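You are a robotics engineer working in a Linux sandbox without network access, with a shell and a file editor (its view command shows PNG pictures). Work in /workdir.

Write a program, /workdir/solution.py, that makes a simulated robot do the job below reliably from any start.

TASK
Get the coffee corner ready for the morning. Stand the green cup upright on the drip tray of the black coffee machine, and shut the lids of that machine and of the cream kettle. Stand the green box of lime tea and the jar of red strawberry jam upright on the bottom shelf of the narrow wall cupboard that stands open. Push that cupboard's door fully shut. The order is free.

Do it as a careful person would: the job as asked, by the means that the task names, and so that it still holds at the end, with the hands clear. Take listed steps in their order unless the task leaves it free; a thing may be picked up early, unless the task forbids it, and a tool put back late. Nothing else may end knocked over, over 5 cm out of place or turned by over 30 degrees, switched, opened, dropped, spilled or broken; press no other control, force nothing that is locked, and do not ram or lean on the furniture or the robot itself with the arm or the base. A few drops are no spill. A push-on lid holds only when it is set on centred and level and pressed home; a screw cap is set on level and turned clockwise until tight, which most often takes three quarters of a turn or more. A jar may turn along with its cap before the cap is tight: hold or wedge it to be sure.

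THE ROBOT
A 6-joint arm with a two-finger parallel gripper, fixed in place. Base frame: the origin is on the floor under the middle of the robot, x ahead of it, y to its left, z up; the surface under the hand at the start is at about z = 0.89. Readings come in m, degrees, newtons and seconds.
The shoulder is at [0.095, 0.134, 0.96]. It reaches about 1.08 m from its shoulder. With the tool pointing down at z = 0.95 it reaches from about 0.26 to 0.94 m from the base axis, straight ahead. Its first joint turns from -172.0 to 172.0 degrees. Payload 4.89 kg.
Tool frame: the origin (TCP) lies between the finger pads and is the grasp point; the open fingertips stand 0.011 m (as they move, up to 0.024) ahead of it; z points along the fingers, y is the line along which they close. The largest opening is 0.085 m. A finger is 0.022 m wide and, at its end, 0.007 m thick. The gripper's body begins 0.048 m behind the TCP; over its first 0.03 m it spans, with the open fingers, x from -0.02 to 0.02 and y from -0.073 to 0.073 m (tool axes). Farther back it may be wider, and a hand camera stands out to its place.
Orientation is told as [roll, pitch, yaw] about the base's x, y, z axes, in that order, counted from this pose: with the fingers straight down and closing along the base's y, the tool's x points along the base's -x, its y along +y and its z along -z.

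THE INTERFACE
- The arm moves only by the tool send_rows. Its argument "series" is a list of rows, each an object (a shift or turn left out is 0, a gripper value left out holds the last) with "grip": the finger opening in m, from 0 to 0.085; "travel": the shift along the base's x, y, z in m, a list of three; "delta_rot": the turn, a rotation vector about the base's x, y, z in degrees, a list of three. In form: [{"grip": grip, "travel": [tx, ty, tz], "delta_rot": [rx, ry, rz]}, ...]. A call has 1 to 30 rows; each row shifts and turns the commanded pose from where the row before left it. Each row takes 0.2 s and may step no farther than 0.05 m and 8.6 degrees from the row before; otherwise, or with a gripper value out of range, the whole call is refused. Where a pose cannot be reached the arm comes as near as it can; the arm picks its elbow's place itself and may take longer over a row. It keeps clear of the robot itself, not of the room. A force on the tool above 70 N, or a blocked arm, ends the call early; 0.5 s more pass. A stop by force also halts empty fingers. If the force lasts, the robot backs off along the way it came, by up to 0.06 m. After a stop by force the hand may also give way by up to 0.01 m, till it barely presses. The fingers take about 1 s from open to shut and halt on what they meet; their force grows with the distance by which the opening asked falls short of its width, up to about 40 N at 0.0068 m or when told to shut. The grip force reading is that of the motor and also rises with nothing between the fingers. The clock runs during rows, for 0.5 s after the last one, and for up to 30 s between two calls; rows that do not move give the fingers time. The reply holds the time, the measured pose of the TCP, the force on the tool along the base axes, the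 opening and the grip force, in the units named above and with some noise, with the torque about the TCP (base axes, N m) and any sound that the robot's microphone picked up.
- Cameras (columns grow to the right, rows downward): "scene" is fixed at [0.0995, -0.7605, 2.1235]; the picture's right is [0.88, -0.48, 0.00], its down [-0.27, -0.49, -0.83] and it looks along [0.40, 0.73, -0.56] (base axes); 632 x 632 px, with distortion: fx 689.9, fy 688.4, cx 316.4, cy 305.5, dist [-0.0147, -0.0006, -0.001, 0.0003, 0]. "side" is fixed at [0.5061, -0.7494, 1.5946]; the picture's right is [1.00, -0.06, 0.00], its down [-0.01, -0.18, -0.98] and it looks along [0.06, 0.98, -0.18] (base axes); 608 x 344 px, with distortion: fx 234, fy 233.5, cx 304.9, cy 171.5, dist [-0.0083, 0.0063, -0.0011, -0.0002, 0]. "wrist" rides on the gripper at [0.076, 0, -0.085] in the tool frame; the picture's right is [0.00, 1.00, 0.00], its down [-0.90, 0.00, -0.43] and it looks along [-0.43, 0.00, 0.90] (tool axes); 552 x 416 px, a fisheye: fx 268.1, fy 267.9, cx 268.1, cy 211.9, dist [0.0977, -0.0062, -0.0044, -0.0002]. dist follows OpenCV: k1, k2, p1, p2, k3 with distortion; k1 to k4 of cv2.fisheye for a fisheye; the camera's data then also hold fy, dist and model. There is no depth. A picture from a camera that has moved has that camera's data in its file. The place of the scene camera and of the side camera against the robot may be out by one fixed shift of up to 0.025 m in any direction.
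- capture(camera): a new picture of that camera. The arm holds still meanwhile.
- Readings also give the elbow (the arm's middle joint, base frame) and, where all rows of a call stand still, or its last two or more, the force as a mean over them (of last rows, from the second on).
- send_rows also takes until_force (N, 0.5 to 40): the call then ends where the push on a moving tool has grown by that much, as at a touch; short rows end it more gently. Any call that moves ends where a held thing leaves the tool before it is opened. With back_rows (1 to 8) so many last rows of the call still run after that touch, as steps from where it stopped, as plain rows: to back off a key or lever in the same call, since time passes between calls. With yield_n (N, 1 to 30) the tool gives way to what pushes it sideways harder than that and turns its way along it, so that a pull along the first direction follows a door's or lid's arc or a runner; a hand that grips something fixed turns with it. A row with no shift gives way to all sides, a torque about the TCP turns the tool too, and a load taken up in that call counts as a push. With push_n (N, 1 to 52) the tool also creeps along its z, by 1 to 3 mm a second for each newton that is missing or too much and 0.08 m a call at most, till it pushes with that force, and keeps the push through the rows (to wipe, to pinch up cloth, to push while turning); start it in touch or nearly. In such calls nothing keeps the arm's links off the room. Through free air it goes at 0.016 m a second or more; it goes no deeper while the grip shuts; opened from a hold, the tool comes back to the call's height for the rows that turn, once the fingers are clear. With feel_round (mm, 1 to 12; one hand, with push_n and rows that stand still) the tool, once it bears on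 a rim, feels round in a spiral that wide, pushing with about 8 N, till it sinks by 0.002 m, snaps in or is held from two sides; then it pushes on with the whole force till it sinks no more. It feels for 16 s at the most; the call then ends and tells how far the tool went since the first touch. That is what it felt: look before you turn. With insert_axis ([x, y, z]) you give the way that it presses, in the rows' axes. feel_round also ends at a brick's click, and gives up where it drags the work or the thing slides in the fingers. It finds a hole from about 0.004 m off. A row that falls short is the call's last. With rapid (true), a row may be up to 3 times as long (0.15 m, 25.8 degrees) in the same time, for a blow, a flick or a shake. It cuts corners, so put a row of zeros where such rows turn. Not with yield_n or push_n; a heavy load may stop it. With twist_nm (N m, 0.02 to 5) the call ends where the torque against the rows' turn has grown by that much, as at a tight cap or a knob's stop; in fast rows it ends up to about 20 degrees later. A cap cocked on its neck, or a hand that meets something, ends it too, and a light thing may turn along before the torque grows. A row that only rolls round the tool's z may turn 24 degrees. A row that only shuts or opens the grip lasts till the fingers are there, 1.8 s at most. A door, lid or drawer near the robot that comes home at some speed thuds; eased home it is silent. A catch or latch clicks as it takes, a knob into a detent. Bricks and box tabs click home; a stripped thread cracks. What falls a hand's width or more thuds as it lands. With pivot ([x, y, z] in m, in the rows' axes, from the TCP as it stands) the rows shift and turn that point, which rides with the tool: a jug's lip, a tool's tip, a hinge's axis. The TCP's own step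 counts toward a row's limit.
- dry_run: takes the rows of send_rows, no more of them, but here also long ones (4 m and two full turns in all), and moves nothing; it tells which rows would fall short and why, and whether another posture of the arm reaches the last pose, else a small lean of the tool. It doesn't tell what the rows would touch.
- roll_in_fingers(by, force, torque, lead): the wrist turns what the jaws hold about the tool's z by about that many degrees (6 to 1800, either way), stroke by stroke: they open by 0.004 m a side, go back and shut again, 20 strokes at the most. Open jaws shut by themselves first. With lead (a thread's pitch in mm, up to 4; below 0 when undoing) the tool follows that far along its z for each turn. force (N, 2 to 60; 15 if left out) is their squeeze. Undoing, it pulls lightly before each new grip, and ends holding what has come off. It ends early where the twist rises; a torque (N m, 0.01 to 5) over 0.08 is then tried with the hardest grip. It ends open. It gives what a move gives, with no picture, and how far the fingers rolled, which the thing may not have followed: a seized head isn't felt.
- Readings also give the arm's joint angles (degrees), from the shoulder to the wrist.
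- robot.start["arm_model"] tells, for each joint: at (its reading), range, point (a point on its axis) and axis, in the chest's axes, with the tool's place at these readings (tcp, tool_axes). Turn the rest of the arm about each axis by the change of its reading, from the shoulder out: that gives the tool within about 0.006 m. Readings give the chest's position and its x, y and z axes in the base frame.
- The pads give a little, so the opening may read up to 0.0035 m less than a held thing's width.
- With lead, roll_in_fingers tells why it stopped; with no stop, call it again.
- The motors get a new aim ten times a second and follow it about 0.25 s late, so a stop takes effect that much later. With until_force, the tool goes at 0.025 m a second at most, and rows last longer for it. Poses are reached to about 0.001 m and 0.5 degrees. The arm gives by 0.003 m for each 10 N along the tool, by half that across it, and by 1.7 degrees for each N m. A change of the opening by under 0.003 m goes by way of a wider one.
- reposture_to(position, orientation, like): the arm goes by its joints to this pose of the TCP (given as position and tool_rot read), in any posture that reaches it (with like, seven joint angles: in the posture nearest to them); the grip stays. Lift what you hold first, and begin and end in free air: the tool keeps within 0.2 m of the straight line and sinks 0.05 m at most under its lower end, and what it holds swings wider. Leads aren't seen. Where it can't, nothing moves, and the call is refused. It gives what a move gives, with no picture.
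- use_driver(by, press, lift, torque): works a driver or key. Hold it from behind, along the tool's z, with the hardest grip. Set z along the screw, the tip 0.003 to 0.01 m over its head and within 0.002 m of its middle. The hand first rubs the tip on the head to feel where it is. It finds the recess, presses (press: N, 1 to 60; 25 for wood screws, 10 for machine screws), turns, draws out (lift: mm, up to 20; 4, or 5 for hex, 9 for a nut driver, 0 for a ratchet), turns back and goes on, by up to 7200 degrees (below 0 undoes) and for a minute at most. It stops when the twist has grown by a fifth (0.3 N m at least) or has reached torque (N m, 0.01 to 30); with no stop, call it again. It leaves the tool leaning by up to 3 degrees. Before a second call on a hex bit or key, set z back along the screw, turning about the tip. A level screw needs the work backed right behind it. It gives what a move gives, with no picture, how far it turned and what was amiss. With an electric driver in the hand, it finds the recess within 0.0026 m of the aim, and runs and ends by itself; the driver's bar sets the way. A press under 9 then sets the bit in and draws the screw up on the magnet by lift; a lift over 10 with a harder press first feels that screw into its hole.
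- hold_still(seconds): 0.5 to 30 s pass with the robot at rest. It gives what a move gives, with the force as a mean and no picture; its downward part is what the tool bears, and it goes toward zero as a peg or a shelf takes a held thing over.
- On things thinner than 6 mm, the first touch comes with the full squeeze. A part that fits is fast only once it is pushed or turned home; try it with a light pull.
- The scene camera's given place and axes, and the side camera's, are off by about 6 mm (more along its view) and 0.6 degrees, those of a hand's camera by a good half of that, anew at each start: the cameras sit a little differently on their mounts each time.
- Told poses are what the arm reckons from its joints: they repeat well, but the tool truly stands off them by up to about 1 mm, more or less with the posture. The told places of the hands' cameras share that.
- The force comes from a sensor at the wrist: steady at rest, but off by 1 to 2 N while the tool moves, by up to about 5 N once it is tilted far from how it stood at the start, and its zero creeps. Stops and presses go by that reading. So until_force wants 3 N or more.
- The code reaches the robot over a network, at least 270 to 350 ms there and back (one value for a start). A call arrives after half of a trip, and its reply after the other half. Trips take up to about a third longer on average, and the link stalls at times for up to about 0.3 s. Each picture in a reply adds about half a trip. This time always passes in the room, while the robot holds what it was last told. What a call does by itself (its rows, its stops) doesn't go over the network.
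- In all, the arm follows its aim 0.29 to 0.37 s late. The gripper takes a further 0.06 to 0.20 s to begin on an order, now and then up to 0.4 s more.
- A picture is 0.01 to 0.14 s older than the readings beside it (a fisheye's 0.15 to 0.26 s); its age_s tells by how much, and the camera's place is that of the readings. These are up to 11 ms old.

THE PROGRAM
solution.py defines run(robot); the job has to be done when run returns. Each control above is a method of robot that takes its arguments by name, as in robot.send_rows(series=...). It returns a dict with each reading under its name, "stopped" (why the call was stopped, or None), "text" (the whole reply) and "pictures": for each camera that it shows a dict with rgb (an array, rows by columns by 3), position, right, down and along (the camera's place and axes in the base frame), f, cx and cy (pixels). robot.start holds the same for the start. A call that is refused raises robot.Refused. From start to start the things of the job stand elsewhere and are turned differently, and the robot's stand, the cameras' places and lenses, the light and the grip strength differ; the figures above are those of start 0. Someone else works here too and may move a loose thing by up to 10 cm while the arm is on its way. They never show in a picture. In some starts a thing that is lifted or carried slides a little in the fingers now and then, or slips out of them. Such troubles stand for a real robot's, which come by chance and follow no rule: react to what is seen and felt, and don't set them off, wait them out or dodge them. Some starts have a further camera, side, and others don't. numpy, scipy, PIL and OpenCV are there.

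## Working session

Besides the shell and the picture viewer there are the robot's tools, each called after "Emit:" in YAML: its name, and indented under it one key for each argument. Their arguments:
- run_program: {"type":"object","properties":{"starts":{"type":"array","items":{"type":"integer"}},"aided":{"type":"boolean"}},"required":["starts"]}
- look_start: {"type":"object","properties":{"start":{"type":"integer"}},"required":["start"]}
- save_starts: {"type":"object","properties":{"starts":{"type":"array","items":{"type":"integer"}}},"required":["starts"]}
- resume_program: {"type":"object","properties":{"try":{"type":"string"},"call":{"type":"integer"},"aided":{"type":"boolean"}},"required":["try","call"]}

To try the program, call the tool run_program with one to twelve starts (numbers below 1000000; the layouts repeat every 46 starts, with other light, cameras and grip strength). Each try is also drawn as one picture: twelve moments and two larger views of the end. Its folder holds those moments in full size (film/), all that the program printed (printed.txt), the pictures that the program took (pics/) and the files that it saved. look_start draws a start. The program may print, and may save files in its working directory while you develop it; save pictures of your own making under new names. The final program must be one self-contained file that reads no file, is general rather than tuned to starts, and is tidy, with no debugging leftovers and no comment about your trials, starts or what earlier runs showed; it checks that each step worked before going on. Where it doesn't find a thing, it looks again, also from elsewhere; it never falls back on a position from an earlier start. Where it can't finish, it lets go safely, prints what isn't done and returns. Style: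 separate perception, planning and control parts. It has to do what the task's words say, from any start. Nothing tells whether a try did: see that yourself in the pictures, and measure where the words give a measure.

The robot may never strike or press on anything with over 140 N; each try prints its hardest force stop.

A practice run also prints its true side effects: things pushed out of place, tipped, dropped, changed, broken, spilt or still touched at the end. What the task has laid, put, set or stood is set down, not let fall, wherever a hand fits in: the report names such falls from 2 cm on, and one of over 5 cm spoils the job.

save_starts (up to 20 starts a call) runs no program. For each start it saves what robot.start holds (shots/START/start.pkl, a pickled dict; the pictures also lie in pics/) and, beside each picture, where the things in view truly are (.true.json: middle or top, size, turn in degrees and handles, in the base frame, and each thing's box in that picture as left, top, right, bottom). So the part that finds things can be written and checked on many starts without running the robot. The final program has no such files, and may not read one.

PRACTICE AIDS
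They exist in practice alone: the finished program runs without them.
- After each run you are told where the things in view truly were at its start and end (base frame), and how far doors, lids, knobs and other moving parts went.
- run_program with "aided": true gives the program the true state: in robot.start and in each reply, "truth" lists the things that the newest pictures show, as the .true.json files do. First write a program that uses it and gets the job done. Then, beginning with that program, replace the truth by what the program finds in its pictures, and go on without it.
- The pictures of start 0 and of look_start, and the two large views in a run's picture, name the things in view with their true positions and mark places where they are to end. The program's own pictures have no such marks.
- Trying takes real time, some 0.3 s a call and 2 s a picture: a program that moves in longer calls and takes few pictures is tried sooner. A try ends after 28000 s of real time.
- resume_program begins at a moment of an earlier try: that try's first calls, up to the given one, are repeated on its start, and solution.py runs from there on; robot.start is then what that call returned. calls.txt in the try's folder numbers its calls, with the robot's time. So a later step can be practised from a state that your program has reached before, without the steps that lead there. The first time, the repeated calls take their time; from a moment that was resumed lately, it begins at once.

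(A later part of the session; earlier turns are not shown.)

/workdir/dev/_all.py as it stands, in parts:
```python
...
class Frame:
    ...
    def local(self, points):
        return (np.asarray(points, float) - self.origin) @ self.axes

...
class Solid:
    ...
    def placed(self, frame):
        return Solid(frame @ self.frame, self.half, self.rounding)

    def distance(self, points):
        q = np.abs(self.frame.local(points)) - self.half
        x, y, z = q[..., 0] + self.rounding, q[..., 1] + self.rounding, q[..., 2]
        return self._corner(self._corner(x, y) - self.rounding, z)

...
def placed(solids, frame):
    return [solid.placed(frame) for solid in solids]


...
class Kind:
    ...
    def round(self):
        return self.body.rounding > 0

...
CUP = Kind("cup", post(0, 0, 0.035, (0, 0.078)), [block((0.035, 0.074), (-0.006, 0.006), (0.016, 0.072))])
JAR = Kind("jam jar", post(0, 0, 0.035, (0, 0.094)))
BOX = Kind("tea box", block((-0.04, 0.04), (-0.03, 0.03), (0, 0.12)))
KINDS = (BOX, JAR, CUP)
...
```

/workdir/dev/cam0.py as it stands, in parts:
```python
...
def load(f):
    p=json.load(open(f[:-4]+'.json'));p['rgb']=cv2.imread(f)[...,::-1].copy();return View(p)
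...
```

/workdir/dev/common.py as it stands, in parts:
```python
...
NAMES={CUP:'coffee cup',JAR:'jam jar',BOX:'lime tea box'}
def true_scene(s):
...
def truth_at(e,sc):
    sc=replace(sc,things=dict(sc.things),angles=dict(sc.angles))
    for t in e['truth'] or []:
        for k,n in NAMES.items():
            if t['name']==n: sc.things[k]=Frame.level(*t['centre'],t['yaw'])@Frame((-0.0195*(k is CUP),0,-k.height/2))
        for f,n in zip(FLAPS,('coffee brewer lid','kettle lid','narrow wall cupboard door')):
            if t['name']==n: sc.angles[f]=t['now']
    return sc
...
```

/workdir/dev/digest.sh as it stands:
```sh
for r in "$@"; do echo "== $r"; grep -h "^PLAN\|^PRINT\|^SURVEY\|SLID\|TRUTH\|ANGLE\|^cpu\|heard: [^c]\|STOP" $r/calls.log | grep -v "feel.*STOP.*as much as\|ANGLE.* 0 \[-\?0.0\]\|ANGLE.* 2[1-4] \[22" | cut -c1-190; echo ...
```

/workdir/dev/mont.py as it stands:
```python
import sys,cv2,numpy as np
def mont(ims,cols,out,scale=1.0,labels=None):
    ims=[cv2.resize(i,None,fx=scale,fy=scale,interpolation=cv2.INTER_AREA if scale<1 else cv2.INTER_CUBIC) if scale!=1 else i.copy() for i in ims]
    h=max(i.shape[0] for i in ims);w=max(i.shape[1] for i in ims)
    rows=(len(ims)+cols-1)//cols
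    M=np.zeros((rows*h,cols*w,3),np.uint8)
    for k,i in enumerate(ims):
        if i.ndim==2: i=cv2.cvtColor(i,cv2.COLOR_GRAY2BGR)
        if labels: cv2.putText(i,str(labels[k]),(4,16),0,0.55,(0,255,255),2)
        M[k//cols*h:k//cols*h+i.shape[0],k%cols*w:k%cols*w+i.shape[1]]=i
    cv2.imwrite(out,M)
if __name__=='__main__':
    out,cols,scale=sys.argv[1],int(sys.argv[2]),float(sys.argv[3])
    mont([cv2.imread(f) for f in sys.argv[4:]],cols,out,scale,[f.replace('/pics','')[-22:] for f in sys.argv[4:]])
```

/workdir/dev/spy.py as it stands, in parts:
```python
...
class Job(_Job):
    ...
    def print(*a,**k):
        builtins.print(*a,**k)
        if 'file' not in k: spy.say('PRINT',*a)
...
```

Emit:
run_program:
  starts: [99,156,159,160,161,162,163,164]
  aided: true

```text
start 99: the program ran to its end; ended at 445 s after 138 calls; force stops 0; side effects: none; picture: runs/011_start99/film.png
truly, at the start (base frame, m): coffee brewer lid middle [0.695, 0.397, 1.251], turned to 75.0 degrees (shut 0.0, open 80.0); kettle lid middle [0.79, 0.231, 1.161], turned to 75.0 degrees (shut 0.0, open 82.0); jam jar middle [0.401, 0.308, 0.937], turned -145.0 degrees; narrow wall cupboard bottom shelf top [0.777, 0.353, 1.497], turned -45.0 degrees; lime tea box middle [0.561, 0.061, 0.95], turned 159.0 degrees; coffee cup middle [0.36, 0.176, 0.929], turned -58.0 degrees; coffee brewer cup tray top [0.595, 0.315, 0.912], turned -51.0 degrees; narrow wall cupboard door middle [0.644, -0.048, 1.828], turned to 90.0 degrees (shut 0.0, open 95.0); coffee brewer cup button middle [0.601, 0.287, 1.13], slid to -0.0 (shut 0.0, open 0.002); coffee brewer power button middle [0.568, 0.327, 1.13], slid to -0.0 (shut 0.0, open 0.002); coffee brewer middle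 [0.666, 0.373, 1.031], turned -51.0 degrees; kettle middle [0.802, 0.24, 1.004], turned -145.0 degrees; kettle switch middle [0.727, 0.305, 0.928], turned to 0.0 degrees (shut 0.0, open 14.0)
truly, at the end (base frame, m): coffee brewer lid middle [0.64, 0.352, 1.192], turned to -0.0 degrees (shut 0.0, open 80.0); kettle lid middle [0.825, 0.255, 1.105], turned to -0.0 degrees (shut 0.0, open 82.0); narrow wall cupboard bottom shelf top [0.777, 0.353, 1.497], turned -45.0 degrees; coffee cup middle [0.594, 0.332, 0.951], turned 90.0 degrees; coffee brewer cup tray top [0.595, 0.315, 0.912], turned -51.0 degrees; narrow wall cupboard door middle [0.657, 0.233, 1.828], turned to -0.0 degrees (shut 0.0, open 95.0); coffee brewer power button middle [0.568, 0.327, 1.13], slid to -0.0 (shut 0.0, open 0.002); coffee brewer cup button middle [0.601, 0.287, 1.13], slid to -0.0 (shut 0.0, open 0.002)
truly, parts that move: coffee brewer lid turns from 0 (shut) to 80 (open) degrees: 75 at the start, -0 to 75 on the way, -0 at the end; kettle lid turns from 0 (shut) to 82 (open) degrees: 75 at the start, -0 to 75 on the way, -0 at the end; narrow wall cupboard door turns from 0 (shut) to 95 (open) degrees: 90 at the start, 0 to 90 on the way, -0 at the end; coffee brewer cup button slides from 0 (shut) to 2 (open) mm: -0 at the start, -0 to -0 on the way, -0 at the end; coffee brewer power button slides from 0 (shut) to 2 (open) mm: -0 at the start, -0 to -0 on the way, -0 at the end; kettle switch turns from 0 (shut) to 14 (open) degrees: 0 at the start, 0 to 0 on the way, 0 at the end; dishwasher start button slides from 0 (shut) to 2 (open) mm: -0 at the start, -0 to -0 on the way, -0 at the end; dishwasher program dial turns from 0 (shut) to 240 (open) degrees: 0 at the start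, 0 to 0 on the way, 0 at the end
The coffee corner is ready.

start 156: the program ran to its end; ended at 427 s after 134 calls; force stops 0; side effects: none; picture: runs/011_start156/film.png
truly, at the start (base frame, m): coffee brewer lid middle [0.731, 0.291, 1.251], turned to 75.0 degrees (shut 0.0, open 80.0); kettle lid middle [0.826, 0.125, 1.161], turned to 75.0 degrees (shut 0.0, open 82.0); jam jar middle [0.439, 0.081, 0.937], turned 92.0 degrees; narrow wall cupboard bottom shelf top [0.813, 0.247, 1.497], turned -45.0 degrees; lime tea box middle [0.707, -0.105, 0.95], turned 28.0 degrees; coffee cup middle [0.417, 0.278, 0.929], turned -103.0 degrees; coffee brewer cup tray top [0.63, 0.209, 0.912], turned -51.0 degrees; narrow wall cupboard door middle [0.679, -0.154, 1.828], turned to 90.0 degrees (shut 0.0, open 95.0); coffee brewer power button middle [0.603, 0.221, 1.13], slid to -0.0 (shut 0.0, open 0.002); coffee brewer cup button middle [0.636, 0.181, 1.13], slid to -0.0 (shut 0.0, open 0.002); coffee brewer middle [0.702, 0.267, 1.031], turned -51.0 degrees
truly, at the end (base frame, m): coffee brewer lid middle [0.675, 0.246, 1.192], turned to -0.0 degrees (shut 0.0, open 80.0); kettle lid middle [0.861, 0.149, 1.105], turned to -0.0 degrees (shut 0.0, open 82.0); narrow wall cupboard bottom shelf top [0.813, 0.247, 1.497], turned -45.0 degrees; coffee cup middle [0.648, 0.205, 0.951], turned -14.0 degrees; coffee brewer cup tray top [0.63, 0.209, 0.912], turned -51.0 degrees; narrow wall cupboard door middle [0.692, 0.127, 1.828], turned to -0.0 degrees (shut 0.0, open 95.0); coffee brewer power button middle [0.603, 0.221, 1.13], slid to -0.0 (shut 0.0, open 0.002); coffee brewer cup button middle [0.636, 0.181, 1.13], slid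 to -0.0 (shut 0.0, open 0.002)
truly, parts that move: coffee brewer lid turns from 0 (shut) to 80 (open) degrees: 75 at the start, -0 to 75 on the way, -0 at the end; kettle lid turns from 0 (shut) to 82 (open) degrees: 75 at the start, -0 to 75 on the way, -0 at the end; narrow wall cupboard door turns from 0 (shut) to 95 (open) degrees: 90 at the start, 0 to 90 on the way, -0 at the end; coffee brewer power button slides from 0 (shut) to 2 (open) mm: -0 at the start, -0 to -0 on the way, -0 at the end; coffee brewer cup button slides from 0 (shut) to 2 (open) mm: -0 at the start, -0 to -0 on the way, -0 at the end; dishwasher start button slides from 0 (shut) to 2 (open) mm: -0 at the start, -0 to -0 on the way, -0 at the end; kettle switch turns from 0 (shut) to 14 (open) degrees: 0 at the start, 0 to 0 on the way, 0 at the end; oven mode dial turns from 0 (shut) to 270 (open) degrees: 0 at the start, 0 to 0 on the way, 0 at the end
solution.py:548: RuntimeWarning: Mean of empty slice.
  shown = max(shown, keep.mean())
  ret = ret.dtype.type(ret / rcount)
The coffee corner is ready.

start 159: the program ran to its end; ended at 467 s after 144 calls; force stops 0; side effects: none; picture: runs/011_start159/film.png
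truly, at the start (base frame, m): coffee brewer lid middle [0.695, 0.397, 1.251], turned to 75.0 degrees (shut 0.0, open 80.0); kettle lid middle [0.79, 0.231, 1.161], turned to 75.0 degrees (shut 0.0, open 82.0); jam jar middle [0.55, 0.083, 0.937], turned -33.0 degrees; narrow wall cupboard bottom shelf top [0.777, 0.353, 1.497], turned -45.0 degrees; lime tea box middle [0.669, 0.03, 0.95], turned 150.0 degrees; coffee cup middle [0.461, 0.193, 0.929], turned -155.0 degrees; coffee brewer cup tray top [0.595, 0.315, 0.912], turned -51.0 degrees; narrow wall cupboard door middle [0.644, -0.048, 1.828], turned to 90.0 degrees (shut 0.0, open 95.0); coffee brewer cup button middle [0.601, 0.287, 1.13], slid to -0.0 (shut 0.0, open 0.002); coffee brewer power button middle [0.568, 0.327, 1.13], slid to -0.0 (shut 0.0, open 0.002); coffee brewer middle [0.666, 0.373, 1.031], turned -51.0 degrees; kettle middle [0.802, 0.24, 1.004], turned -145.0 degrees; kettle switch middle [0.727, 0.305, 0.928], turned to 0.0 degrees (shut 0.0, open 14.0)
truly, at the end (base frame, m): coffee brewer lid middle [0.64, 0.352, 1.192], turned to -0.0 degrees (shut 0.0, open 80.0); kettle lid middle [0.825, 0.255, 1.105], turned to -0.0 degrees (shut 0.0, open 82.0); narrow wall cupboard bottom shelf top [0.777, 0.353, 1.497], turned -45.0 degrees; coffee cup middle [0.61, 0.309, 0.951], turned -16.0 degrees; coffee brewer cup tray top [0.595, 0.315, 0.912], turned -51.0 degrees; narrow wall cupboard door middle [0.657, 0.233, 1.828], turned to -0.0 degrees (shut 0.0, open 95.0); coffee brewer power button middle [0.568, 0.327, 1.13], slid to -0.0 (shut 0.0, open 0.002); coffee brewer cup button middle [0.601, 0.287, 1.13], slid to -0.0 (shut 0.0, open 0.002)
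truly, parts that move: coffee brewer lid turns from 0 (shut) to 80 (open) degrees: 75 at the start, -0 to 75 on the way, -0 at the end; kettle lid turns from 0 (shut) to 82 (open) degrees: 75 at the start, -0 to 75 on the way, -0 at the end; narrow wall cupboard door turns from 0 (shut) to 95 (open) degrees: 90 at the start, 0 to 90 on the way, -0 at the end; coffee brewer cup button slides from 0 (shut) to 2 (open) mm: -0 at the start, -0 to -0 on the way, -0 at the end; coffee brewer power button slides from 0 (shut) to 2 (open) mm: -0 at the start, -0 to -0 on the way, -0 at the end; kettle switch turns from 0 (shut) to 14 (open) degrees: 0 at the start, 0 to 0 on the way, 0 at the end; dishwasher start button slides from 0 (shut) to 2 (open) mm: -0 at the start, -0 to -0 on the way, -0 at the end; oven mode dial turns from 0 (shut) to 270 (open) degrees: 0 at the start, 0 to 0 on the way, 0 at the end
Could not pick up the cup: things are not where they were.
solution.py:548: RuntimeWarning: Mean of empty slice.
  shown = max(shown, keep.mean())
  ret = ret.dtype.type(ret / rcount)
The coffee corner is ready.

start 160: the program ran to its end; ended at 428 s after 134 calls; force stops 0; side effects: none; picture: runs/011_start160/film.png
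truly, at the start (base frame, m): coffee brewer lid middle [0.731, 0.361, 1.251], turned to 75.0 degrees (shut 0.0, open 80.0); kettle lid middle [0.826, 0.195, 1.161], turned to 75.0 degrees (shut 0.0, open 82.0); jam jar middle [0.594, -0.105, 0.937], turned 134.0 degrees; narrow wall cupboard bottom shelf top [0.812, 0.317, 1.497], turned -45.0 degrees; lime tea box middle [0.617, 0.105, 0.95], turned -134.0 degrees; coffee cup middle [0.258, 0.281, 0.929], turned -139.0 degrees; coffee brewer cup tray top [0.63, 0.28, 0.912], turned -51.0 degrees; narrow wall cupboard door middle [0.679, -0.083, 1.828], turned to 90.0 degrees (shut 0.0, open 95.0); coffee brewer cup button middle [0.636, 0.251, 1.13], slid to -0.0 (shut 0.0, open 0.002); coffee brewer power button middle [0.603, 0.292, 1.13], slid to -0.0 (shut 0.0, open 0.002); coffee brewer middle [0.701, 0.338, 1.031], turned -51.0 degrees
truly, at the end (base frame, m): coffee brewer lid middle [0.675, 0.317, 1.192], turned to -0.0 degrees (shut 0.0, open 80.0); kettle lid middle [0.861, 0.22, 1.105], turned to -0.0 degrees (shut 0.0, open 82.0); narrow wall cupboard bottom shelf top [0.812, 0.317, 1.497], turned -45.0 degrees; coffee cup middle [0.646, 0.272, 0.951], turned -20.0 degrees; coffee brewer cup tray top [0.63, 0.28, 0.912], turned -51.0 degrees; narrow wall cupboard door middle [0.692, 0.197, 1.828], turned to -0.0 degrees (shut 0.0, open 95.0); coffee brewer power button middle [0.603, 0.292, 1.13], slid to -0.0 (shut 0.0, open 0.002); coffee brewer cup button middle [0.636, 0.251, 1.13], slid to -0.0 (shut 0.0, open 0.002)
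truly, parts that move: coffee brewer lid turns from 0 (shut) to 80 (open) degrees: 75 at the start, -0 to 75 on the way, -0 at the end; kettle lid turns from 0 (shut) to 82 (open) degrees: 75 at the start, -0 to 75 on the way, -0 at the end; narrow wall cupboard door turns from 0 (shut) to 95 (open) degrees: 90 at the start, 0 to 90 on the way, -0 at the end; coffee brewer cup button slides from 0 (shut) to 2 (open) mm: -0 at the start, -0 to -0 on the way, -0 at the end; coffee brewer power button slides from 0 (shut) to 2 (open) mm: -0 at the start, -0 to -0 on the way, -0 at the end; dishwasher start button slides from 0 (shut) to 2 (open) mm: -0 at the start, -0 to -0 on the way, -0 at the end; kettle switch turns from 0 (shut) to 14 (open) degrees: 0 at the start, 0 to 0 on the way, 0 at the end; oven mode dial turns from 0 (shut) to 270 (open) degrees: 0 at the start, 0 to 0 on the way, 0 at the end
The coffee corner is ready.

start 161: the program ran to its end; ended at 447 s after 139 calls; force stops 0; side effects: none; picture: runs/011_start161/film.png
truly, at the start (base frame, m): coffee brewer lid middle [0.261, 0.722, 1.251], turned to 75.0 degrees (shut 0.0, open 80.0); kettle lid middle [0.446, 0.672, 1.161], turned to 75.0 degrees (shut 0.0, open 82.0); jam jar middle [0.355, 0.357, 0.937], turned 58.0 degrees; narrow wall cupboard bottom shelf top [0.35, 0.749, 1.497], turned 0.0 degrees; lime tea box middle [0.47, 0.481, 0.95], turned -133.0 degrees; coffee cup middle [-0.003, 0.458, 0.929], turned -133.0 degrees; coffee brewer cup tray top [0.247, 0.593, 0.912], turned -6.0 degrees; narrow wall cupboard door middle [0.539, 0.372, 1.828], turned to 90.0 degrees (shut 0.0, open 95.0)
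truly, at the end (base frame, m): coffee brewer lid middle [0.254, 0.651, 1.192], turned to -0.0 degrees (shut 0.0, open 80.0); kettle lid middle [0.453, 0.714, 1.105], turned to -0.0 degrees (shut 0.0, open 82.0); jam jar middle [0.4, 0.658, 1.544], turned 124.0 degrees; narrow wall cupboard bottom shelf top [0.35, 0.749, 1.497], turned 0.0 degrees; lime tea box middle [0.276, 0.669, 1.557], turned -91.0 degrees; coffee cup middle [0.234, 0.601, 0.951], turned 141.0 degrees; coffee brewer cup tray top [0.247, 0.593, 0.912], turned -6.0 degrees; narrow wall cupboard door middle [0.35, 0.579, 1.828], turned to -0.0 degrees (shut 0.0, open 95.0); coffee brewer power button middle [0.22, 0.583, 1.13], slid to -0.0 (shut 0.0, open 0.002); coffee brewer cup button middle [0.272, 0.577, 1.13], slid to -0.0 (shut 0.0, open 0.002)
truly, parts that move: coffee brewer lid turns from 0 (shut) to 80 (open) degrees: 75 at the start, -0 to 75 on the way, -0 at the end; kettle lid turns from 0 (shut) to 82 (open) degrees: 75 at the start, -0 to 75 on the way, -0 at the end; narrow wall cupboard door turns from 0 (shut) to 95 (open) degrees: 90 at the start, 0 to 90 on the way, -0 at the end; dishwasher start button slides from 0 (shut) to 2 (open) mm: -0 at the start, -0 to -0 on the way, -0 at the end; coffee brewer cup button slides from 0 (shut) to 2 (open) mm: -0 at the start, -0 to -0 on the way, -0 at the end; coffee brewer power button slides from 0 (shut) to 2 (open) mm: -0 at the start, -0 to -0 on the way, -0 at the end; kettle switch turns from 0 (shut) to 14 (open) degrees: 0 at the start, 0 to 0 on the way, 0 at the end; oven mode dial turns from 0 (shut) to 270 (open) degrees: 0 at the start, 0 to 0 on the way, 0 at the end
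solution.py:548: RuntimeWarning: Mean of empty slice.
  shown = max(shown, keep.mean())
  ret = ret.dtype.type(ret / rcount)
The coffee corner is ready.

start 162: the program ran to its end; ended at 433 s after 138 calls; force stops 0; side effects: none; picture: runs/011_start162/film.png
truly, at the start (base frame, m): coffee brewer lid middle [0.66, 0.362, 1.251], turned to 75.0 degrees (shut 0.0, open 80.0); kettle lid middle [0.755, 0.195, 1.161], turned to 75.0 degrees (shut 0.0, open 82.0); jam jar middle [0.455, 0.01, 0.937], turned 162.0 degrees; lime tea box middle [0.535, 0.122, 0.95], turned 105.0 degrees; coffee cup middle [0.356, 0.195, 0.929], turned 110.0 degrees; coffee brewer cup tray top [0.559, 0.28, 0.912], turned -51.0 degrees; narrow wall cupboard door middle [0.609, -0.083, 1.828], turned to 90.0 degrees (shut 0.0, open 95.0); coffee brewer cup button middle [0.565, 0.251, 1.13], slid to -0.0 (shut 0.0, open 0.002); coffee brewer power button middle [0.533, 0.292, 1.13], slid to -0.0 (shut 0.0, open 0.002); coffee brewer middle [0.631, 0.338, 1.031], turned -51.0 degrees; kettle middle [0.767, 0.204, 1.004], turned -145.0 degrees; kettle switch middle [0.692, 0.27, 0.928], turned to 0.0 degrees (shut 0.0, open 14.0)
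truly, at the end (base frame, m): coffee brewer lid middle [0.605, 0.317, 1.192], turned to -0.0 degrees (shut 0.0, open 80.0); kettle lid middle [0.79, 0.22, 1.105], turned to -0.0 degrees (shut 0.0, open 82.0); narrow wall cupboard bottom shelf top [0.742, 0.318, 1.497], turned -45.0 degrees; coffee cup middle [0.575, 0.275, 0.951], turned -11.0 degrees; narrow wall cupboard door middle [0.621, 0.198, 1.828], turned to -0.0 degrees (shut 0.0, open 95.0); coffee brewer power button middle [0.533, 0.292, 1.13], slid to -0.0 (shut 0.0, open 0.002)
truly, parts that move: coffee brewer lid turns from 0 (shut) to 80 (open) degrees: 75 at the start, -0 to 75 on the way, -0 at the end; kettle lid turns from 0 (shut) to 82 (open) degrees: 75 at the start, -0 to 75 on the way, -0 at the end; narrow wall cupboard door turns from 0 (shut) to 95 (open) degrees: 90 at the start, 0 to 90 on the way, -0 at the end; coffee brewer cup button slides from 0 (shut) to 2 (open) mm: -0 at the start, -0 to -0 on the way, -0 at the end; coffee brewer power button slides from 0 (shut) to 2 (open) mm: -0 at the start, -0 to -0 on the way, -0 at the end; kettle switch turns from 0 (shut) to 14 (open) degrees: 0 at the start, 0 to 0 on the way, 0 at the end; dishwasher start button slides from 0 (shut) to 2 (open) mm: -0 at the start, -0 to -0 on the way, -0 at the end; oven mode dial turns from 0 (shut) to 270 (open) degrees: 0 at the start, 0 to 0 on the way, 0 at the end
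solution.py:548: RuntimeWarning: Mean of empty slice.
  shown = max(shown, keep.mean())
  ret = ret.dtype.type(ret / rcount)
The coffee corner is ready.

start 163: the program ran to its end; ended at 425 s after 133 calls; force stops 0; side effects: none; picture: runs/011_start163/film.png
truly, at the start (base frame, m): coffee brewer lid middle [0.766, 0.326, 1.251], turned to 75.0 degrees (shut 0.0, open 80.0); kettle lid middle [0.861, 0.16, 1.161], turned to 75.0 degrees (shut 0.0, open 82.0); jam jar middle [0.558, 0.128, 0.937], turned -9.0 degrees; narrow wall cupboard bottom shelf top [0.848, 0.282, 1.497], turned -45.0 degrees; lime tea box middle [0.658, -0.106, 0.95], turned -160.0 degrees; coffee cup middle [0.325, 0.2, 0.929], turned -38.0 degrees; coffee brewer cup tray top [0.665, 0.245, 0.912], turned -51.0 degrees; narrow wall cupboard door middle [0.715, -0.118, 1.828], turned to 90.0 degrees (shut 0.0, open 95.0); coffee brewer power button middle [0.639, 0.256, 1.13], slid to -0.0 (shut 0.0, open 0.002); coffee brewer middle [0.737, 0.303, 1.031], turned -51.0 degrees
truly, at the end (base frame, m): coffee brewer lid middle [0.71, 0.281, 1.192], turned to -0.0 degrees (shut 0.0, open 80.0); kettle lid middle [0.896, 0.185, 1.105], turned to -0.0 degrees (shut 0.0, open 82.0); narrow wall cupboard bottom shelf top [0.848, 0.282, 1.497], turned -45.0 degrees; coffee cup middle [0.661, 0.263, 0.951], turned 101.0 degrees; narrow wall cupboard door middle [0.727, 0.162, 1.828], turned to -0.0 degrees (shut 0.0, open 95.0); coffee brewer power button middle [0.639, 0.256, 1.13], slid to -0.0 (shut 0.0, open 0.002); coffee brewer cup button middle [0.671, 0.216, 1.13], slid to -0.0 (shut 0.0, open 0.002)
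truly, parts that move: coffee brewer lid turns from 0 (shut) to 80 (open) degrees: 75 at the start, -0 to 75 on the way, -0 at the end; kettle lid turns from 0 (shut) to 82 (open) degrees: 75 at the start, -0 to 75 on the way, -0 at the end; narrow wall cupboard door turns from 0 (shut) to 95 (open) degrees: 90 at the start, 0 to 90 on the way, -0 at the end; coffee brewer power button slides from 0 (shut) to 2 (open) mm: -0 at the start, -0 to -0 on the way, -0 at the end; dishwasher start button slides from 0 (shut) to 2 (open) mm: -0 at the start, -0 to -0 on the way, -0 at the end; coffee brewer cup button slides from 0 (shut) to 2 (open) mm: -0 at the start, -0 to -0 on the way, -0 at the end; kettle switch turns from 0 (shut) to 14 (open) degrees: 0 at the start, 0 to 0 on the way, 0 at the end; oven mode dial turns from 0 (shut) to 270 (open) degrees: 0 at the start, 0 to 0 on the way, 0 at the end
The coffee corner is ready.

start 164: the program ran to its end; ended at 413 s after 132 calls; force stops 0; side effects: none; picture: runs/011_start164/film.png
truly, at the start (base frame, m): coffee brewer lid middle [0.731, 0.361, 1.251], turned to 75.0 degrees (shut 0.0, open 80.0); kettle lid middle [0.826, 0.195, 1.161], turned to 75.0 degrees (shut 0.0, open 82.0); jam jar middle [0.489, 0.124, 0.937], turned 119.0 degrees; lime tea box middle [0.579, -0.036, 0.95], turned 112.0 degrees; coffee cup middle [0.409, 0.374, 0.929], turned -19.0 degrees; coffee brewer cup tray top [0.63, 0.28, 0.912], turned -51.0 degrees; narrow wall cupboard door middle [0.679, -0.083, 1.828], turned to 90.0 degrees (shut 0.0, open 95.0); coffee brewer cup button middle [0.636, 0.251, 1.13], slid to -0.0 (shut 0.0, open 0.002); coffee brewer power button middle [0.603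, 0.292, 1.13], slid to -0.0 (shut 0.0, open 0.002); coffee brewer middle [0.701, 0.338, 1.031], turned -51.0 degrees
truly, at the end (base frame, m): coffee brewer lid middle [0.675, 0.317, 1.192], turned to -0.0 degrees (shut 0.0, open 80.0); kettle lid middle [0.861, 0.22, 1.105], turned to -0.0 degrees (shut 0.0, open 82.0); narrow wall cupboard bottom shelf top [0.812, 0.317, 1.497], turned -45.0 degrees; coffee cup middle [0.647, 0.272, 0.951], turned -21.0 degrees; coffee brewer cup tray top [0.63, 0.28, 0.912], turned -51.0 degrees; narrow wall cupboard door middle [0.692, 0.197, 1.828], turned to -0.0 degrees (shut 0.0, open 95.0); coffee brewer power button middle [0.603, 0.292, 1.13], slid to -0.0 (shut 0.0, open 0.002); coffee brewer cup button middle [0.636, 0.251, 1.13], slid to -0.0 (shut 0.0, open 0.002)
truly, parts that move: coffee brewer lid turns from 0 (shut) to 80 (open) degrees: 75 at the start, -0 to 75 on the way, -0 at the end; kettle lid turns from 0 (shut) to 82 (open) degrees: 75 at the start, -0 to 75 on the way, -0 at the end; narrow wall cupboard door turns from 0 (shut) to 95 (open) degrees: 90 at the start, 0 to 90 on the way, -0 at the end; coffee brewer cup button slides from 0 (shut) to 2 (open) mm: -0 at the start, -0 to -0 on the way, -0 at the end; coffee brewer power button slides from 0 (shut) to 2 (open) mm: -0 at the start, -0 to -0 on the way, -0 at the end; dishwasher start button slides from 0 (shut) to 2 (open) mm: -0 at the start, -0 to -0 on the way, -0 at the end; kettle switch turns from 0 (shut) to 14 (open) degrees: 0 at the start, 0 to 0 on the way, 0 at the end; oven mode dial turns from 0 (shut) to 270 (open) degrees: 0 at the start, 0 to 0 on the way, 0 at the end
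solution.py:548: RuntimeWarning: Mean of empty slice.
  shown = max(shown, keep.mean())
  ret = ret.dtype.type(ret / rcount)
The coffee corner is ready.
```

```bash
cd /workdir; sed -i 's/shown = max(shown, keep.mean())/shown = max(shown, keep.sum() \/ max(len(keep), 1))/' src/c2_fit.py; cat > dev/final.py <<'E'
from common import *
for run in sys.argv[1:]:
    T=true_scene(int(run.split('start')[1]));last={}
    with open(run+'/log.pkl','rb') as f:
        try:
            while True:
                e=pickle.load(f);T=truth_at(e,T);last.update({t['name']:t for t in e['truth'] or []})
        except EOFError: pass
    print(run[5:],*[f"{k.name[-3:]} {(T.brewer if k is CUP else T.kitchen).local(T.things[k].origin)} t{last[NAMES[k]]['tilt']}" for k in KINDS],'gap',round(BOX.body.placed(T.things[BOX]).distance(T.things[JAR](JAR.hull)).min(),3),list(T.angles.values()))
E
python3 dev/final.py runs/010_* runs/011_*; bash dev/digest.sh runs/011_* | grep -v "^SURVEY\|^cpu\|is ready" | cut -c1-150
```

```text
010_start100 box [-0.175  0.097  1.497] t0 jar [-0.287  0.089  1.497] t0 cup [-0.    -0.001  0.912] t0 gap 0.034 [-0.0, -0.0, -0.0]
010_start102 box [-0.272  0.089  1.497] t0 jar [-0.162  0.088  1.497] t0 cup [ 0.002 -0.002  0.912] t0 gap 0.044 [-0.0, -0.0, -0.0]
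010_start105 box [-0.146  0.098  1.497] t0 jar [-0.27   0.089  1.497] t0 cup [ 0.    -0.001  0.912] t0 gap 0.058 [-0.0, -0.0, -0.0]
010_start107 box [-0.146  0.099  1.497] t0 jar [-0.272  0.089  1.497] t0 cup [-0.    -0.001  0.912] t0 gap 0.058 [-0.0, -0.0, -0.0]
010_start109 box [-0.146  0.091  1.497] t0 jar [-0.272  0.088  1.497] t0 cup [-0.001 -0.004  0.912] t0 gap 0.062 [-0.0, -0.0, -0.0]
010_start93 box [-0.146  0.097  1.497] t0 jar [-0.27   0.089  1.497] t0 cup [ 0.002 -0.001  0.912] t0 gap 0.057 [-0.0, -0.0, -0.0]
010_start95 box [-0.145  0.096  1.497] t0 jar [-0.27   0.089  1.497] t0 cup [ 0.    -0.     0.912] t0 gap 0.055 [-0.0, -0.0, -0.0]
010_start96 box [-0.271  0.098  1.497] t0 jar [-0.146  0.091  1.497] t0 cup [ 0.002 -0.002  0.912] t0 gap 0.06 [-0.0, -0.0, -0.0]
010_start97 box [-0.146  0.097  1.497] t0 jar [-0.271  0.089  1.497] t0 cup [-0.001 -0.001  0.912] t0 gap 0.055 [-0.0, -0.0, -0.0]
010_start99 box [-0.147  0.093  1.497] t0 jar [-0.433 -0.119  0.89 ] t0 cup [ 0.003 -0.003  0.912] t0 gap 0.581 [-0.0, -0.0, -0.0]
011_start156 box [-0.147  0.098  1.497] t0 jar [-0.272  0.091  1.497] t0 cup [-0.001  0.     0.912] t0 gap 0.058 [-0.0, -0.0, -0.0]
011_start159 box [-0.272  0.093  1.497] t0 jar [-0.145  0.093  1.497] t0 cup [-0.001 -0.003  0.912] t0 gap 0.062 [-0.0, -0.0, -0.0]
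011_start160 box [-0.145  0.097  1.497] t0 jar [-0.271  0.09   1.497] t0 cup [ 0.    -0.002  0.912] t0 gap 0.059 [-0.0, -0.0, -0.0]
011_start161 box [-0.272  0.099  1.497] t0 jar [-0.148  0.088  1.497] t0 cup [ 0.003 -0.004  0.912] t0 gap 0.059 [-0.0, -0.0, -0.0]
011_start162 box [-0.271  0.097  1.497] t0 jar [-0.145  0.088  1.497] t0 cup [-0.001 -0.003  0.912] t0 gap 0.061 [-0.0, -0.0, -0.0]
011_start163 box [-0.145  0.095  1.497] t0 jar [-0.271  0.091  1.497] t0 cup [ 0.001 -0.001  0.912] t0 gap 0.049 [-0.0, -0.0, -0.0]
011_start164 box [-0.144  0.098  1.497] t0 jar [-0.269  0.088  1.497] t0 cup [ 0.    -0.001  0.912] t0 gap 0.05 [-0.0, -0.0, -0.0]
011_start99 box [-0.272  0.098  1.497] t0 jar [-0.147  0.089  1.497] t0 cup [ 0.002 -0.002  0.912] t0 gap 0.06 [-0.0, -0.0, -0.0]
== runs/011_start156
PLAN tea box h73 p24 [-0.145  0.095  1.497] room 29 cpu 50
PLAN jam jar h105 p25 [-0.27   0.09   1.497] room 22 cpu 64
PLAN cup h-15 p35 [-0.3    0.024  0.912] room 16 cpu 79
bigerr 0 lost 0
== runs/011_start159
PLAN jam jar h85 p30 [-0.145  0.09   1.497] room 24 cpu 50
PLAN cup h-155 p40 [-0.3    0.024  0.912] room 12 cpu 71
     TRUTH coffee cup moved [-0.037 -0.047  0.   ] in hand [-0.01   0.071  0.112] was [0.024 0.013 0.144] tilt 0 foot 0.89
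PRINT Could not pick up the cup: things are not where they were.
PLAN cup h-55 p35 [-0.3    0.024  0.912] room 12 cpu 77
PLAN tea box h15 p27 [-0.27   0.095  1.497] room 24 cpu 93
     TRUTH lime tea box moved [-0.058  0.107  0.288] in hand [ 0.02  -0.001  0.032] was [0.011 0.    0.029] tilt 4 foot 1.503
   HOLD tea box SLID [ 0.007 -0.001  0.005] 1.7  e2/0d
bigerr 2 lost 0
== runs/011_start160
PLAN tea box h90 p24 [-0.145  0.095  1.497] room 29 cpu 49
PLAN jam jar h55 p30 [-0.27   0.09   1.497] room 25 cpu 62
PLAN cup h-45 p35 [-0.3    0.024  0.912] room 16 cpu 73
bigerr 0 lost 0
== runs/011_start161
PLAN jam jar h10 p30 [-0.145  0.09   1.497] room 24 cpu 57
PLAN tea box h47 p27 [-0.27   0.095  1.497] room 24 cpu 72
PLAN cup h-170 p30 [-0.3    0.023  0.912] room 15 cpu 86
bigerr 0 lost 0
== runs/011_start162
PLAN jam jar h95 p21 [-0.145  0.09   1.497] room 35 cpu 53
PLAN tea box h149 p27 [-0.27   0.095  1.497] room 24 cpu 69
     TRUTH lime tea box moved [-0.001  0.005  0.   ] in hand [ 0.011 -0.001  0.029] was [ 0.014 -0.001  0.024] tilt 0 foot 0.89
PLAN cup h-175 p35 [-0.3    0.023  0.912] room 18 cpu 86
bigerr 0 lost 0
== runs/011_start163
PLAN tea box h65 p24 [-0.145  0.095  1.497] room 23 cpu 50
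PLAN jam jar h85 p30 [-0.27   0.09   1.497] room 22 cpu 66
PLAN cup h-45 p35 [-0.3    0.024  0.912] room 16 cpu 78
bigerr 0 lost 0
== runs/011_start164
PLAN tea box h156 p27 [-0.145  0.095  1.497] room 20 cpu 48
PLAN jam jar h15 p30 [-0.27   0.09   1.497] room 24 cpu 62
PLAN cup h65 p35 [-0.3    0.023  0.912] room 16 cpu 72
bigerr 0 lost 0
== runs/011_start99
PLAN jam jar h-15 p30 [-0.145  0.09   1.497] room 22 cpu 51
PLAN cup h-55 p35 [-0.3    0.023  0.912] room 18 cpu 71
PLAN tea box h25 p27 [-0.27   0.095  1.497] room 23 cpu 89
     TRUTH lime tea box moved [ 0.004 -0.001  0.   ] in hand [0.011 0.    0.029] was [ 0.013 -0.     0.025] tilt 0 foot 0.89
bigerr 0 lost 0
```

```bash
cd /workdir; wc -l src/*.py; ls runs | tail -30; cat dev/build.sh
```

```text
  153 src/a_head.py
  174 src/b_shapes.py
  112 src/c1_view.py
  164 src/c2_fit.py
   72 src/c3_models.py
  199 src/c4_locate.py
  461 src/d_plan.py
  102 src/e_control.py
  260 src/f_job.py
 1697 total
007_start19
008_start0
008_start48
008_start52
008_start55
008_start57
008_start58
008_start60
008_start62
008_start66
008_start76
009_start66
010_start100
010_start102
010_start105
010_start107
010_start109
010_start93
010_start95
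010_start96
010_start97
010_start99
011_start156
011_start159
011_start160
011_start161
011_start162
011_start163
011_start164
011_start99
cd /workdir; cat src/*.py > solution.py; [ "$1" = spy ] && cat dev/spy.py ${@:2} >> solution.py; python3 -c "import ast;ast.parse(open('/workdir/solution.py').read())"; wc -l solution.py
```

```bash
cd /workdir; cat src/f_job.py
```

```text
# ======================================================================================
# The job
# ======================================================================================

APPROACH = ((0.13, 0.07), (0.10, 0.03), (STAND_OFF, 0), (0.04, 0))     # back and up from a grasp, for each look
MOST_MOVES, MOST_STROKES, SHUT_ANGLE = 9, 5, 4


@contextmanager
def attempt(what):
    """Reports a failed step and lets the job go on."""
    try:
        yield
    except Failed as failure:
        print(f"Could not {what}: {failure}.")


class Job:
    """Looks, plans and moves in turn, and checks what each step has brought about."""

    def __init__(self, robot):
        self.arm = Arm(robot)
        self.eyes = Eyes(robot, self.arm)
        self.scene = None
        self.lost = set(KINDS)          # things whose place is not known for sure
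        self.pressed = set()            # flaps that were felt to be against their stop
        self.held = self.hold = None    # the thing in the hand, and its frame in the tool frame
        self.moves = dict.fromkeys(KINDS, 0)

    def do(self):
        self.survey()
        for _ in range(3):
            self.shut(BREWER_LID, AT_APPLIANCES)
            self.shut(KETTLE_LID, AT_APPLIANCES)
            self.bring_things_home()
            self.inspect(AT_APPLIANCES, BREWER_LID, KETTLE_LID)
            self.inspect(AT_SHELF)
            if not self.undone(flaps=(BREWER_LID, KETTLE_LID)):
                break
        self.shut(DOOR, AT_DOOR)

    def is_placed(self, kind):
        return kind not in self.lost and kind is not self.held and is_home(self.scene, kind)

    def is_shut(self, flap):
        return flap in self.pressed and self.scene.angles[flap] <= SHUT_ANGLE

    def undone(self, flaps=FLAPS):
        return ([f"the {kind.name} is not in its place" for kind in KINDS if not self.is_placed(kind)]
                + [f"the {flap.name} is not shut" for flap in flaps if not self.is_shut(flap)])

    # ---- Getting about ---------------------------------------------------------------

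    def space(self):
        load = self.hold(self.held.hull) if self.held else np.zeros((0, 3))
        return Space(self.scene.solids(without=self.held), self.arm.opening, load)

    def go(self, pose):
        self.arm.travel(self.space().route(self.arm.pose, pose), LOADED_STEP if self.held else FREE_STEP)

    def retreat(self):
        with attempt("back off"):
            self.arm.glide([plan_retreat(self.space(), self.arm.pose)], until_force=15)

    # ---- Looking ---------------------------------------------------------------------

    def view_from(self, look):
        self.arm.travel(plan_look(self.space(), self.scene.kitchen, look, self.arm.pose), FREE_STEP)
        return self.eyes.hand_view()

    def get_bearings(self):
        for _ in range(3):
            with attempt("get the bearings"):
                view = self.eyes.hand_view()
                return find_kitchen([view], find_kitchen_roughly([view] + self.eyes.room_views()))
            self.arm.glide([self.arm.pose + (-0.02, 0, 0.02, 15, 0)])
        raise Failed("the kitchen was not found")

    def survey(self):
        """Finds the fixtures, with further looks while one is missing, and then the loose things."""
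        self.scene, views = Scene(self.get_bearings()), []
        for look in SURVEY + SEARCH:
            with attempt("survey the fixtures"):
                views.append(self.view_from(look))
                if len(views) >= len(SURVEY):
                    self.scene, self.eyes.skew = find_fixtures(self.scene.kitchen, views)
                    break
        else:
            raise Failed("the fixtures were not all found")
        for view in views[:2]:
            self.notice(view.corrected(self.eyes.skew))

    def notice(self, view, expected=None):
        """Takes in the places of the things that are lost or ought to show. Those that don't show are lost."""
        for kind in [kind for kind in KINDS if kind is not self.held]:
            if kind in self.lost or kind is expected or share_in_sight(self.scene, kind, view) > 0.85:
                if kind is expected or not (self.is_placed(kind) and still_shows(self.scene, kind, view)):
                    self.note(kind, find_thing(self.scene, kind, view, kind in self.lost))

    def note(self, kind, frame):
        """It takes two views to be sure that a thing has fallen over."""
        if frame is None or frame.tilt > self.scene.things.get(kind, Frame()).tilt + 45:
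            self.lost.add(kind)
        else:
            self.lost.discard(kind)
        if frame:
            self.scene.things[kind] = frame

    def inspect(self, look, *flaps):
        with attempt("take a look"):
            view = self.view_from(look)
            self.notice(view)
            self.scene.angles.update({flap: find_angle(self.scene, flap, [view]) for flap in flaps})

    def search(self, kinds):
        """Looks from one side after another until none of these things is lost."""
        for look in SEARCH:
            if self.lost.intersection(kinds):
                self.inspect(look)

    def has_slid(self, shift, swing):
        """Whether the held thing has moved in the fingers by more than this; if so, its new hold is noted."""
        if not self.is_holding():
            raise Failed(f"the {self.held.name} is not in the fingers")
        hold = find_held(self.held, self.eyes.hand_view(), self.arm.frame, self.hold) or self.hold
        middle = self.held.body.frame.origin
        if norm(hold(middle) - self.hold(middle)) < shift and (self.hold.inverse() @ hold).tilt < swing:
            return False
        self.hold = hold
        return True

    # ---- Moving things ---------------------------------------------------------------

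    def bring_things_home(self):
        while kinds := [kind for kind in KINDS if not self.is_placed(kind) and self.moves[kind] < MOST_MOVES]:
            self.inspect(OVERVIEWS[len(self.scene.failed_grasps) % len(OVERVIEWS)])
            self.search(kinds)
            plan = plan_next_move(self.scene, [kind for kind in kinds if not (kind in self.lost or self.is_placed(kind))])
            for kind in [plan.kind] if plan else kinds:
                self.moves[kind] += 1 if plan else 3
            if plan:
                self.move(plan)

    def is_holding(self):
        return self.held is not None and self.arm.holds(grasp_width(self.held, self.hold))

    def move(self, plan):
        """Carries out a transfer. If the thing can't go to its spot, it goes back on the counter."""
        with attempt(f"pick up the {plan.kind.name}"):
            self.pick_up(plan)
        for spots in [[plan.spot]] * 2 + [counter_spots(self.scene, plan.grasp[:3])] * 3:
            if self.is_holding():
                with attempt(f"set down the {plan.kind.name}"):
                    return self.set_down(spots)
        self.scene.failed_grasps.append(plan.grasp)
        if self.is_holding():
            self.lower_onto(COUNTER_Z)
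        elif self.held:
            self.lost.add(self.held)
            self.let_go(COUNTER_Z)
        self.retreat()

    def approach(self, plan):
        """Nears the grasp step by step with an eye on the thing. Returns the plan as corrected."""
        for back, up in APPROACH:
            pose, before = shifted(plan.grasp, back, up), self.scene.things[plan.kind]
            if back < STAND_OFF:
                self.arm.glide([pose], until_force=6)
            elif up == 0 or self.space().room(pose) > FAIR_ROOM:
                self.go(pose)
            else:
                continue
            self.notice(self.eyes.hand_view(), expected=plan.kind)
            plan = plan.kind not in self.lost and follow(self.scene, plan, before, 0.015 + up)
            if not plan:
                raise Failed("things are not where they were")
        self.arm.glide([plan.grasp], until_force=6)
        return plan

    def pick_up(self, plan):
        kind, grasp = plan.kind, self.approach(plan).grasp
        self.held, self.hold = kind, tool_frame(grasp).inverse() @ self.scene.things[kind]
        if kind is BOX:
            self.arm.grip_gently(grasp_width(kind, self.hold))
        else:
            self.arm.grip(0)
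        if not self.is_holding():
            raise Failed("the fingers did not close on it")
        self.arm.glide([shifted(grasp, up=LIFT)])
        if self.has_slid(0.012, 10):
            self.lower_onto(self.scene.things[kind](kind.hull)[:, 2].min())
            self.arm.glide([shifted(self.arm.pose, back=STAND_OFF)], until_force=8)
            raise Failed("it slid in the fingers")

    def line_up(self, spots):
        """Carries the held thing to just before the roomiest of the spots. Returns that spot."""
        for _ in range(3):
            spot, heading, room = best_set_down(self.scene, self.held, self.hold, spots)
            if room < 0:
                raise Failed("there is no room for the hand")
            self.go(way_in(set_down_pose(self.hold, spot.point, heading), spot)[0])
            if not self.has_slid(0.007, 5):
                return spot
        raise Failed("it keeps sliding")

    def set_down(self, spots):
        kind, spot = self.held, self.line_up(spots)
        for _ in range(2):
            self.arm.glide(way_in(set_down_pose(self.hold, spot.point, self.arm.pose[3]), spot)[1:], until_force=8)
            if not self.has_slid(0.007, 5):
                break
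        self.lower_onto(spot.point[2])
        self.arm.glide(way_out(self.arm.pose, spot)[1:])
        self.notice(self.eyes.hand_view(), expected=kind)

    def lower_onto(self, level):
        """Lowers the held thing until the surface at this level bears it, and lets go."""
        for _ in range(5):
            before = self.arm.pose[2]
            gap = (self.arm.frame @ self.hold)(self.held.hull)[:, 2].min() - level
            met = self.arm.feel(-(max(gap, 0) + 0.009) * Z, 3.5)
            if met and not 0.003 < before - self.arm.pose[2] < gap - 0.005:
                return self.let_go(level)
        raise Failed("nothing bears it")

    def let_go(self, level):
        self.scene.things[self.held] = settled(self.held, self.arm.frame @ self.hold, level)
        self.held = self.hold = None
        self.arm.grip(OPEN)

    # ---- Shutting flaps --------------------------------------------------------------

    def shut(self, flap, look):
        for _ in range(MOST_STROKES):
            if not self.is_shut(flap):
                with attempt(f"push the {flap.name}"):
                    self.push(flap)
                self.inspect(look, flap)

    def push(self, flap):
        stroke, way = plan_stroke(self.scene, flap)
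        outward = self.scene.flap_frame(flap, stroke.angles[1]).axes[:, 1]
        self.arm.grip(stroke.opening)
        self.go(way[0])
        self.arm.glide(way[1:2], until_force=8)
        self.arm.glide(way[2:], until_force=12)
        self.scene.angles[flap] = stroke.angles[1]
        if stroke.angles[1] == 0 and self.arm.feel(-0.025 * outward, 10):
            self.pressed.add(flap)
        clear = way[-1] + np.r_[0.012 * outward, 0, 0]
        self.arm.travel([way[-1], clear, shifted(clear, back=0.05)], GENTLE_STEP)
        self.arm.grip(OPEN)


def run(robot):
    job = Job(robot)
    with attempt("go on"):
        job.do()
    undone = job.undone()
    print(f"Not done: {'; '.join(undone)}." if undone else "The coffee corner is ready.")
```

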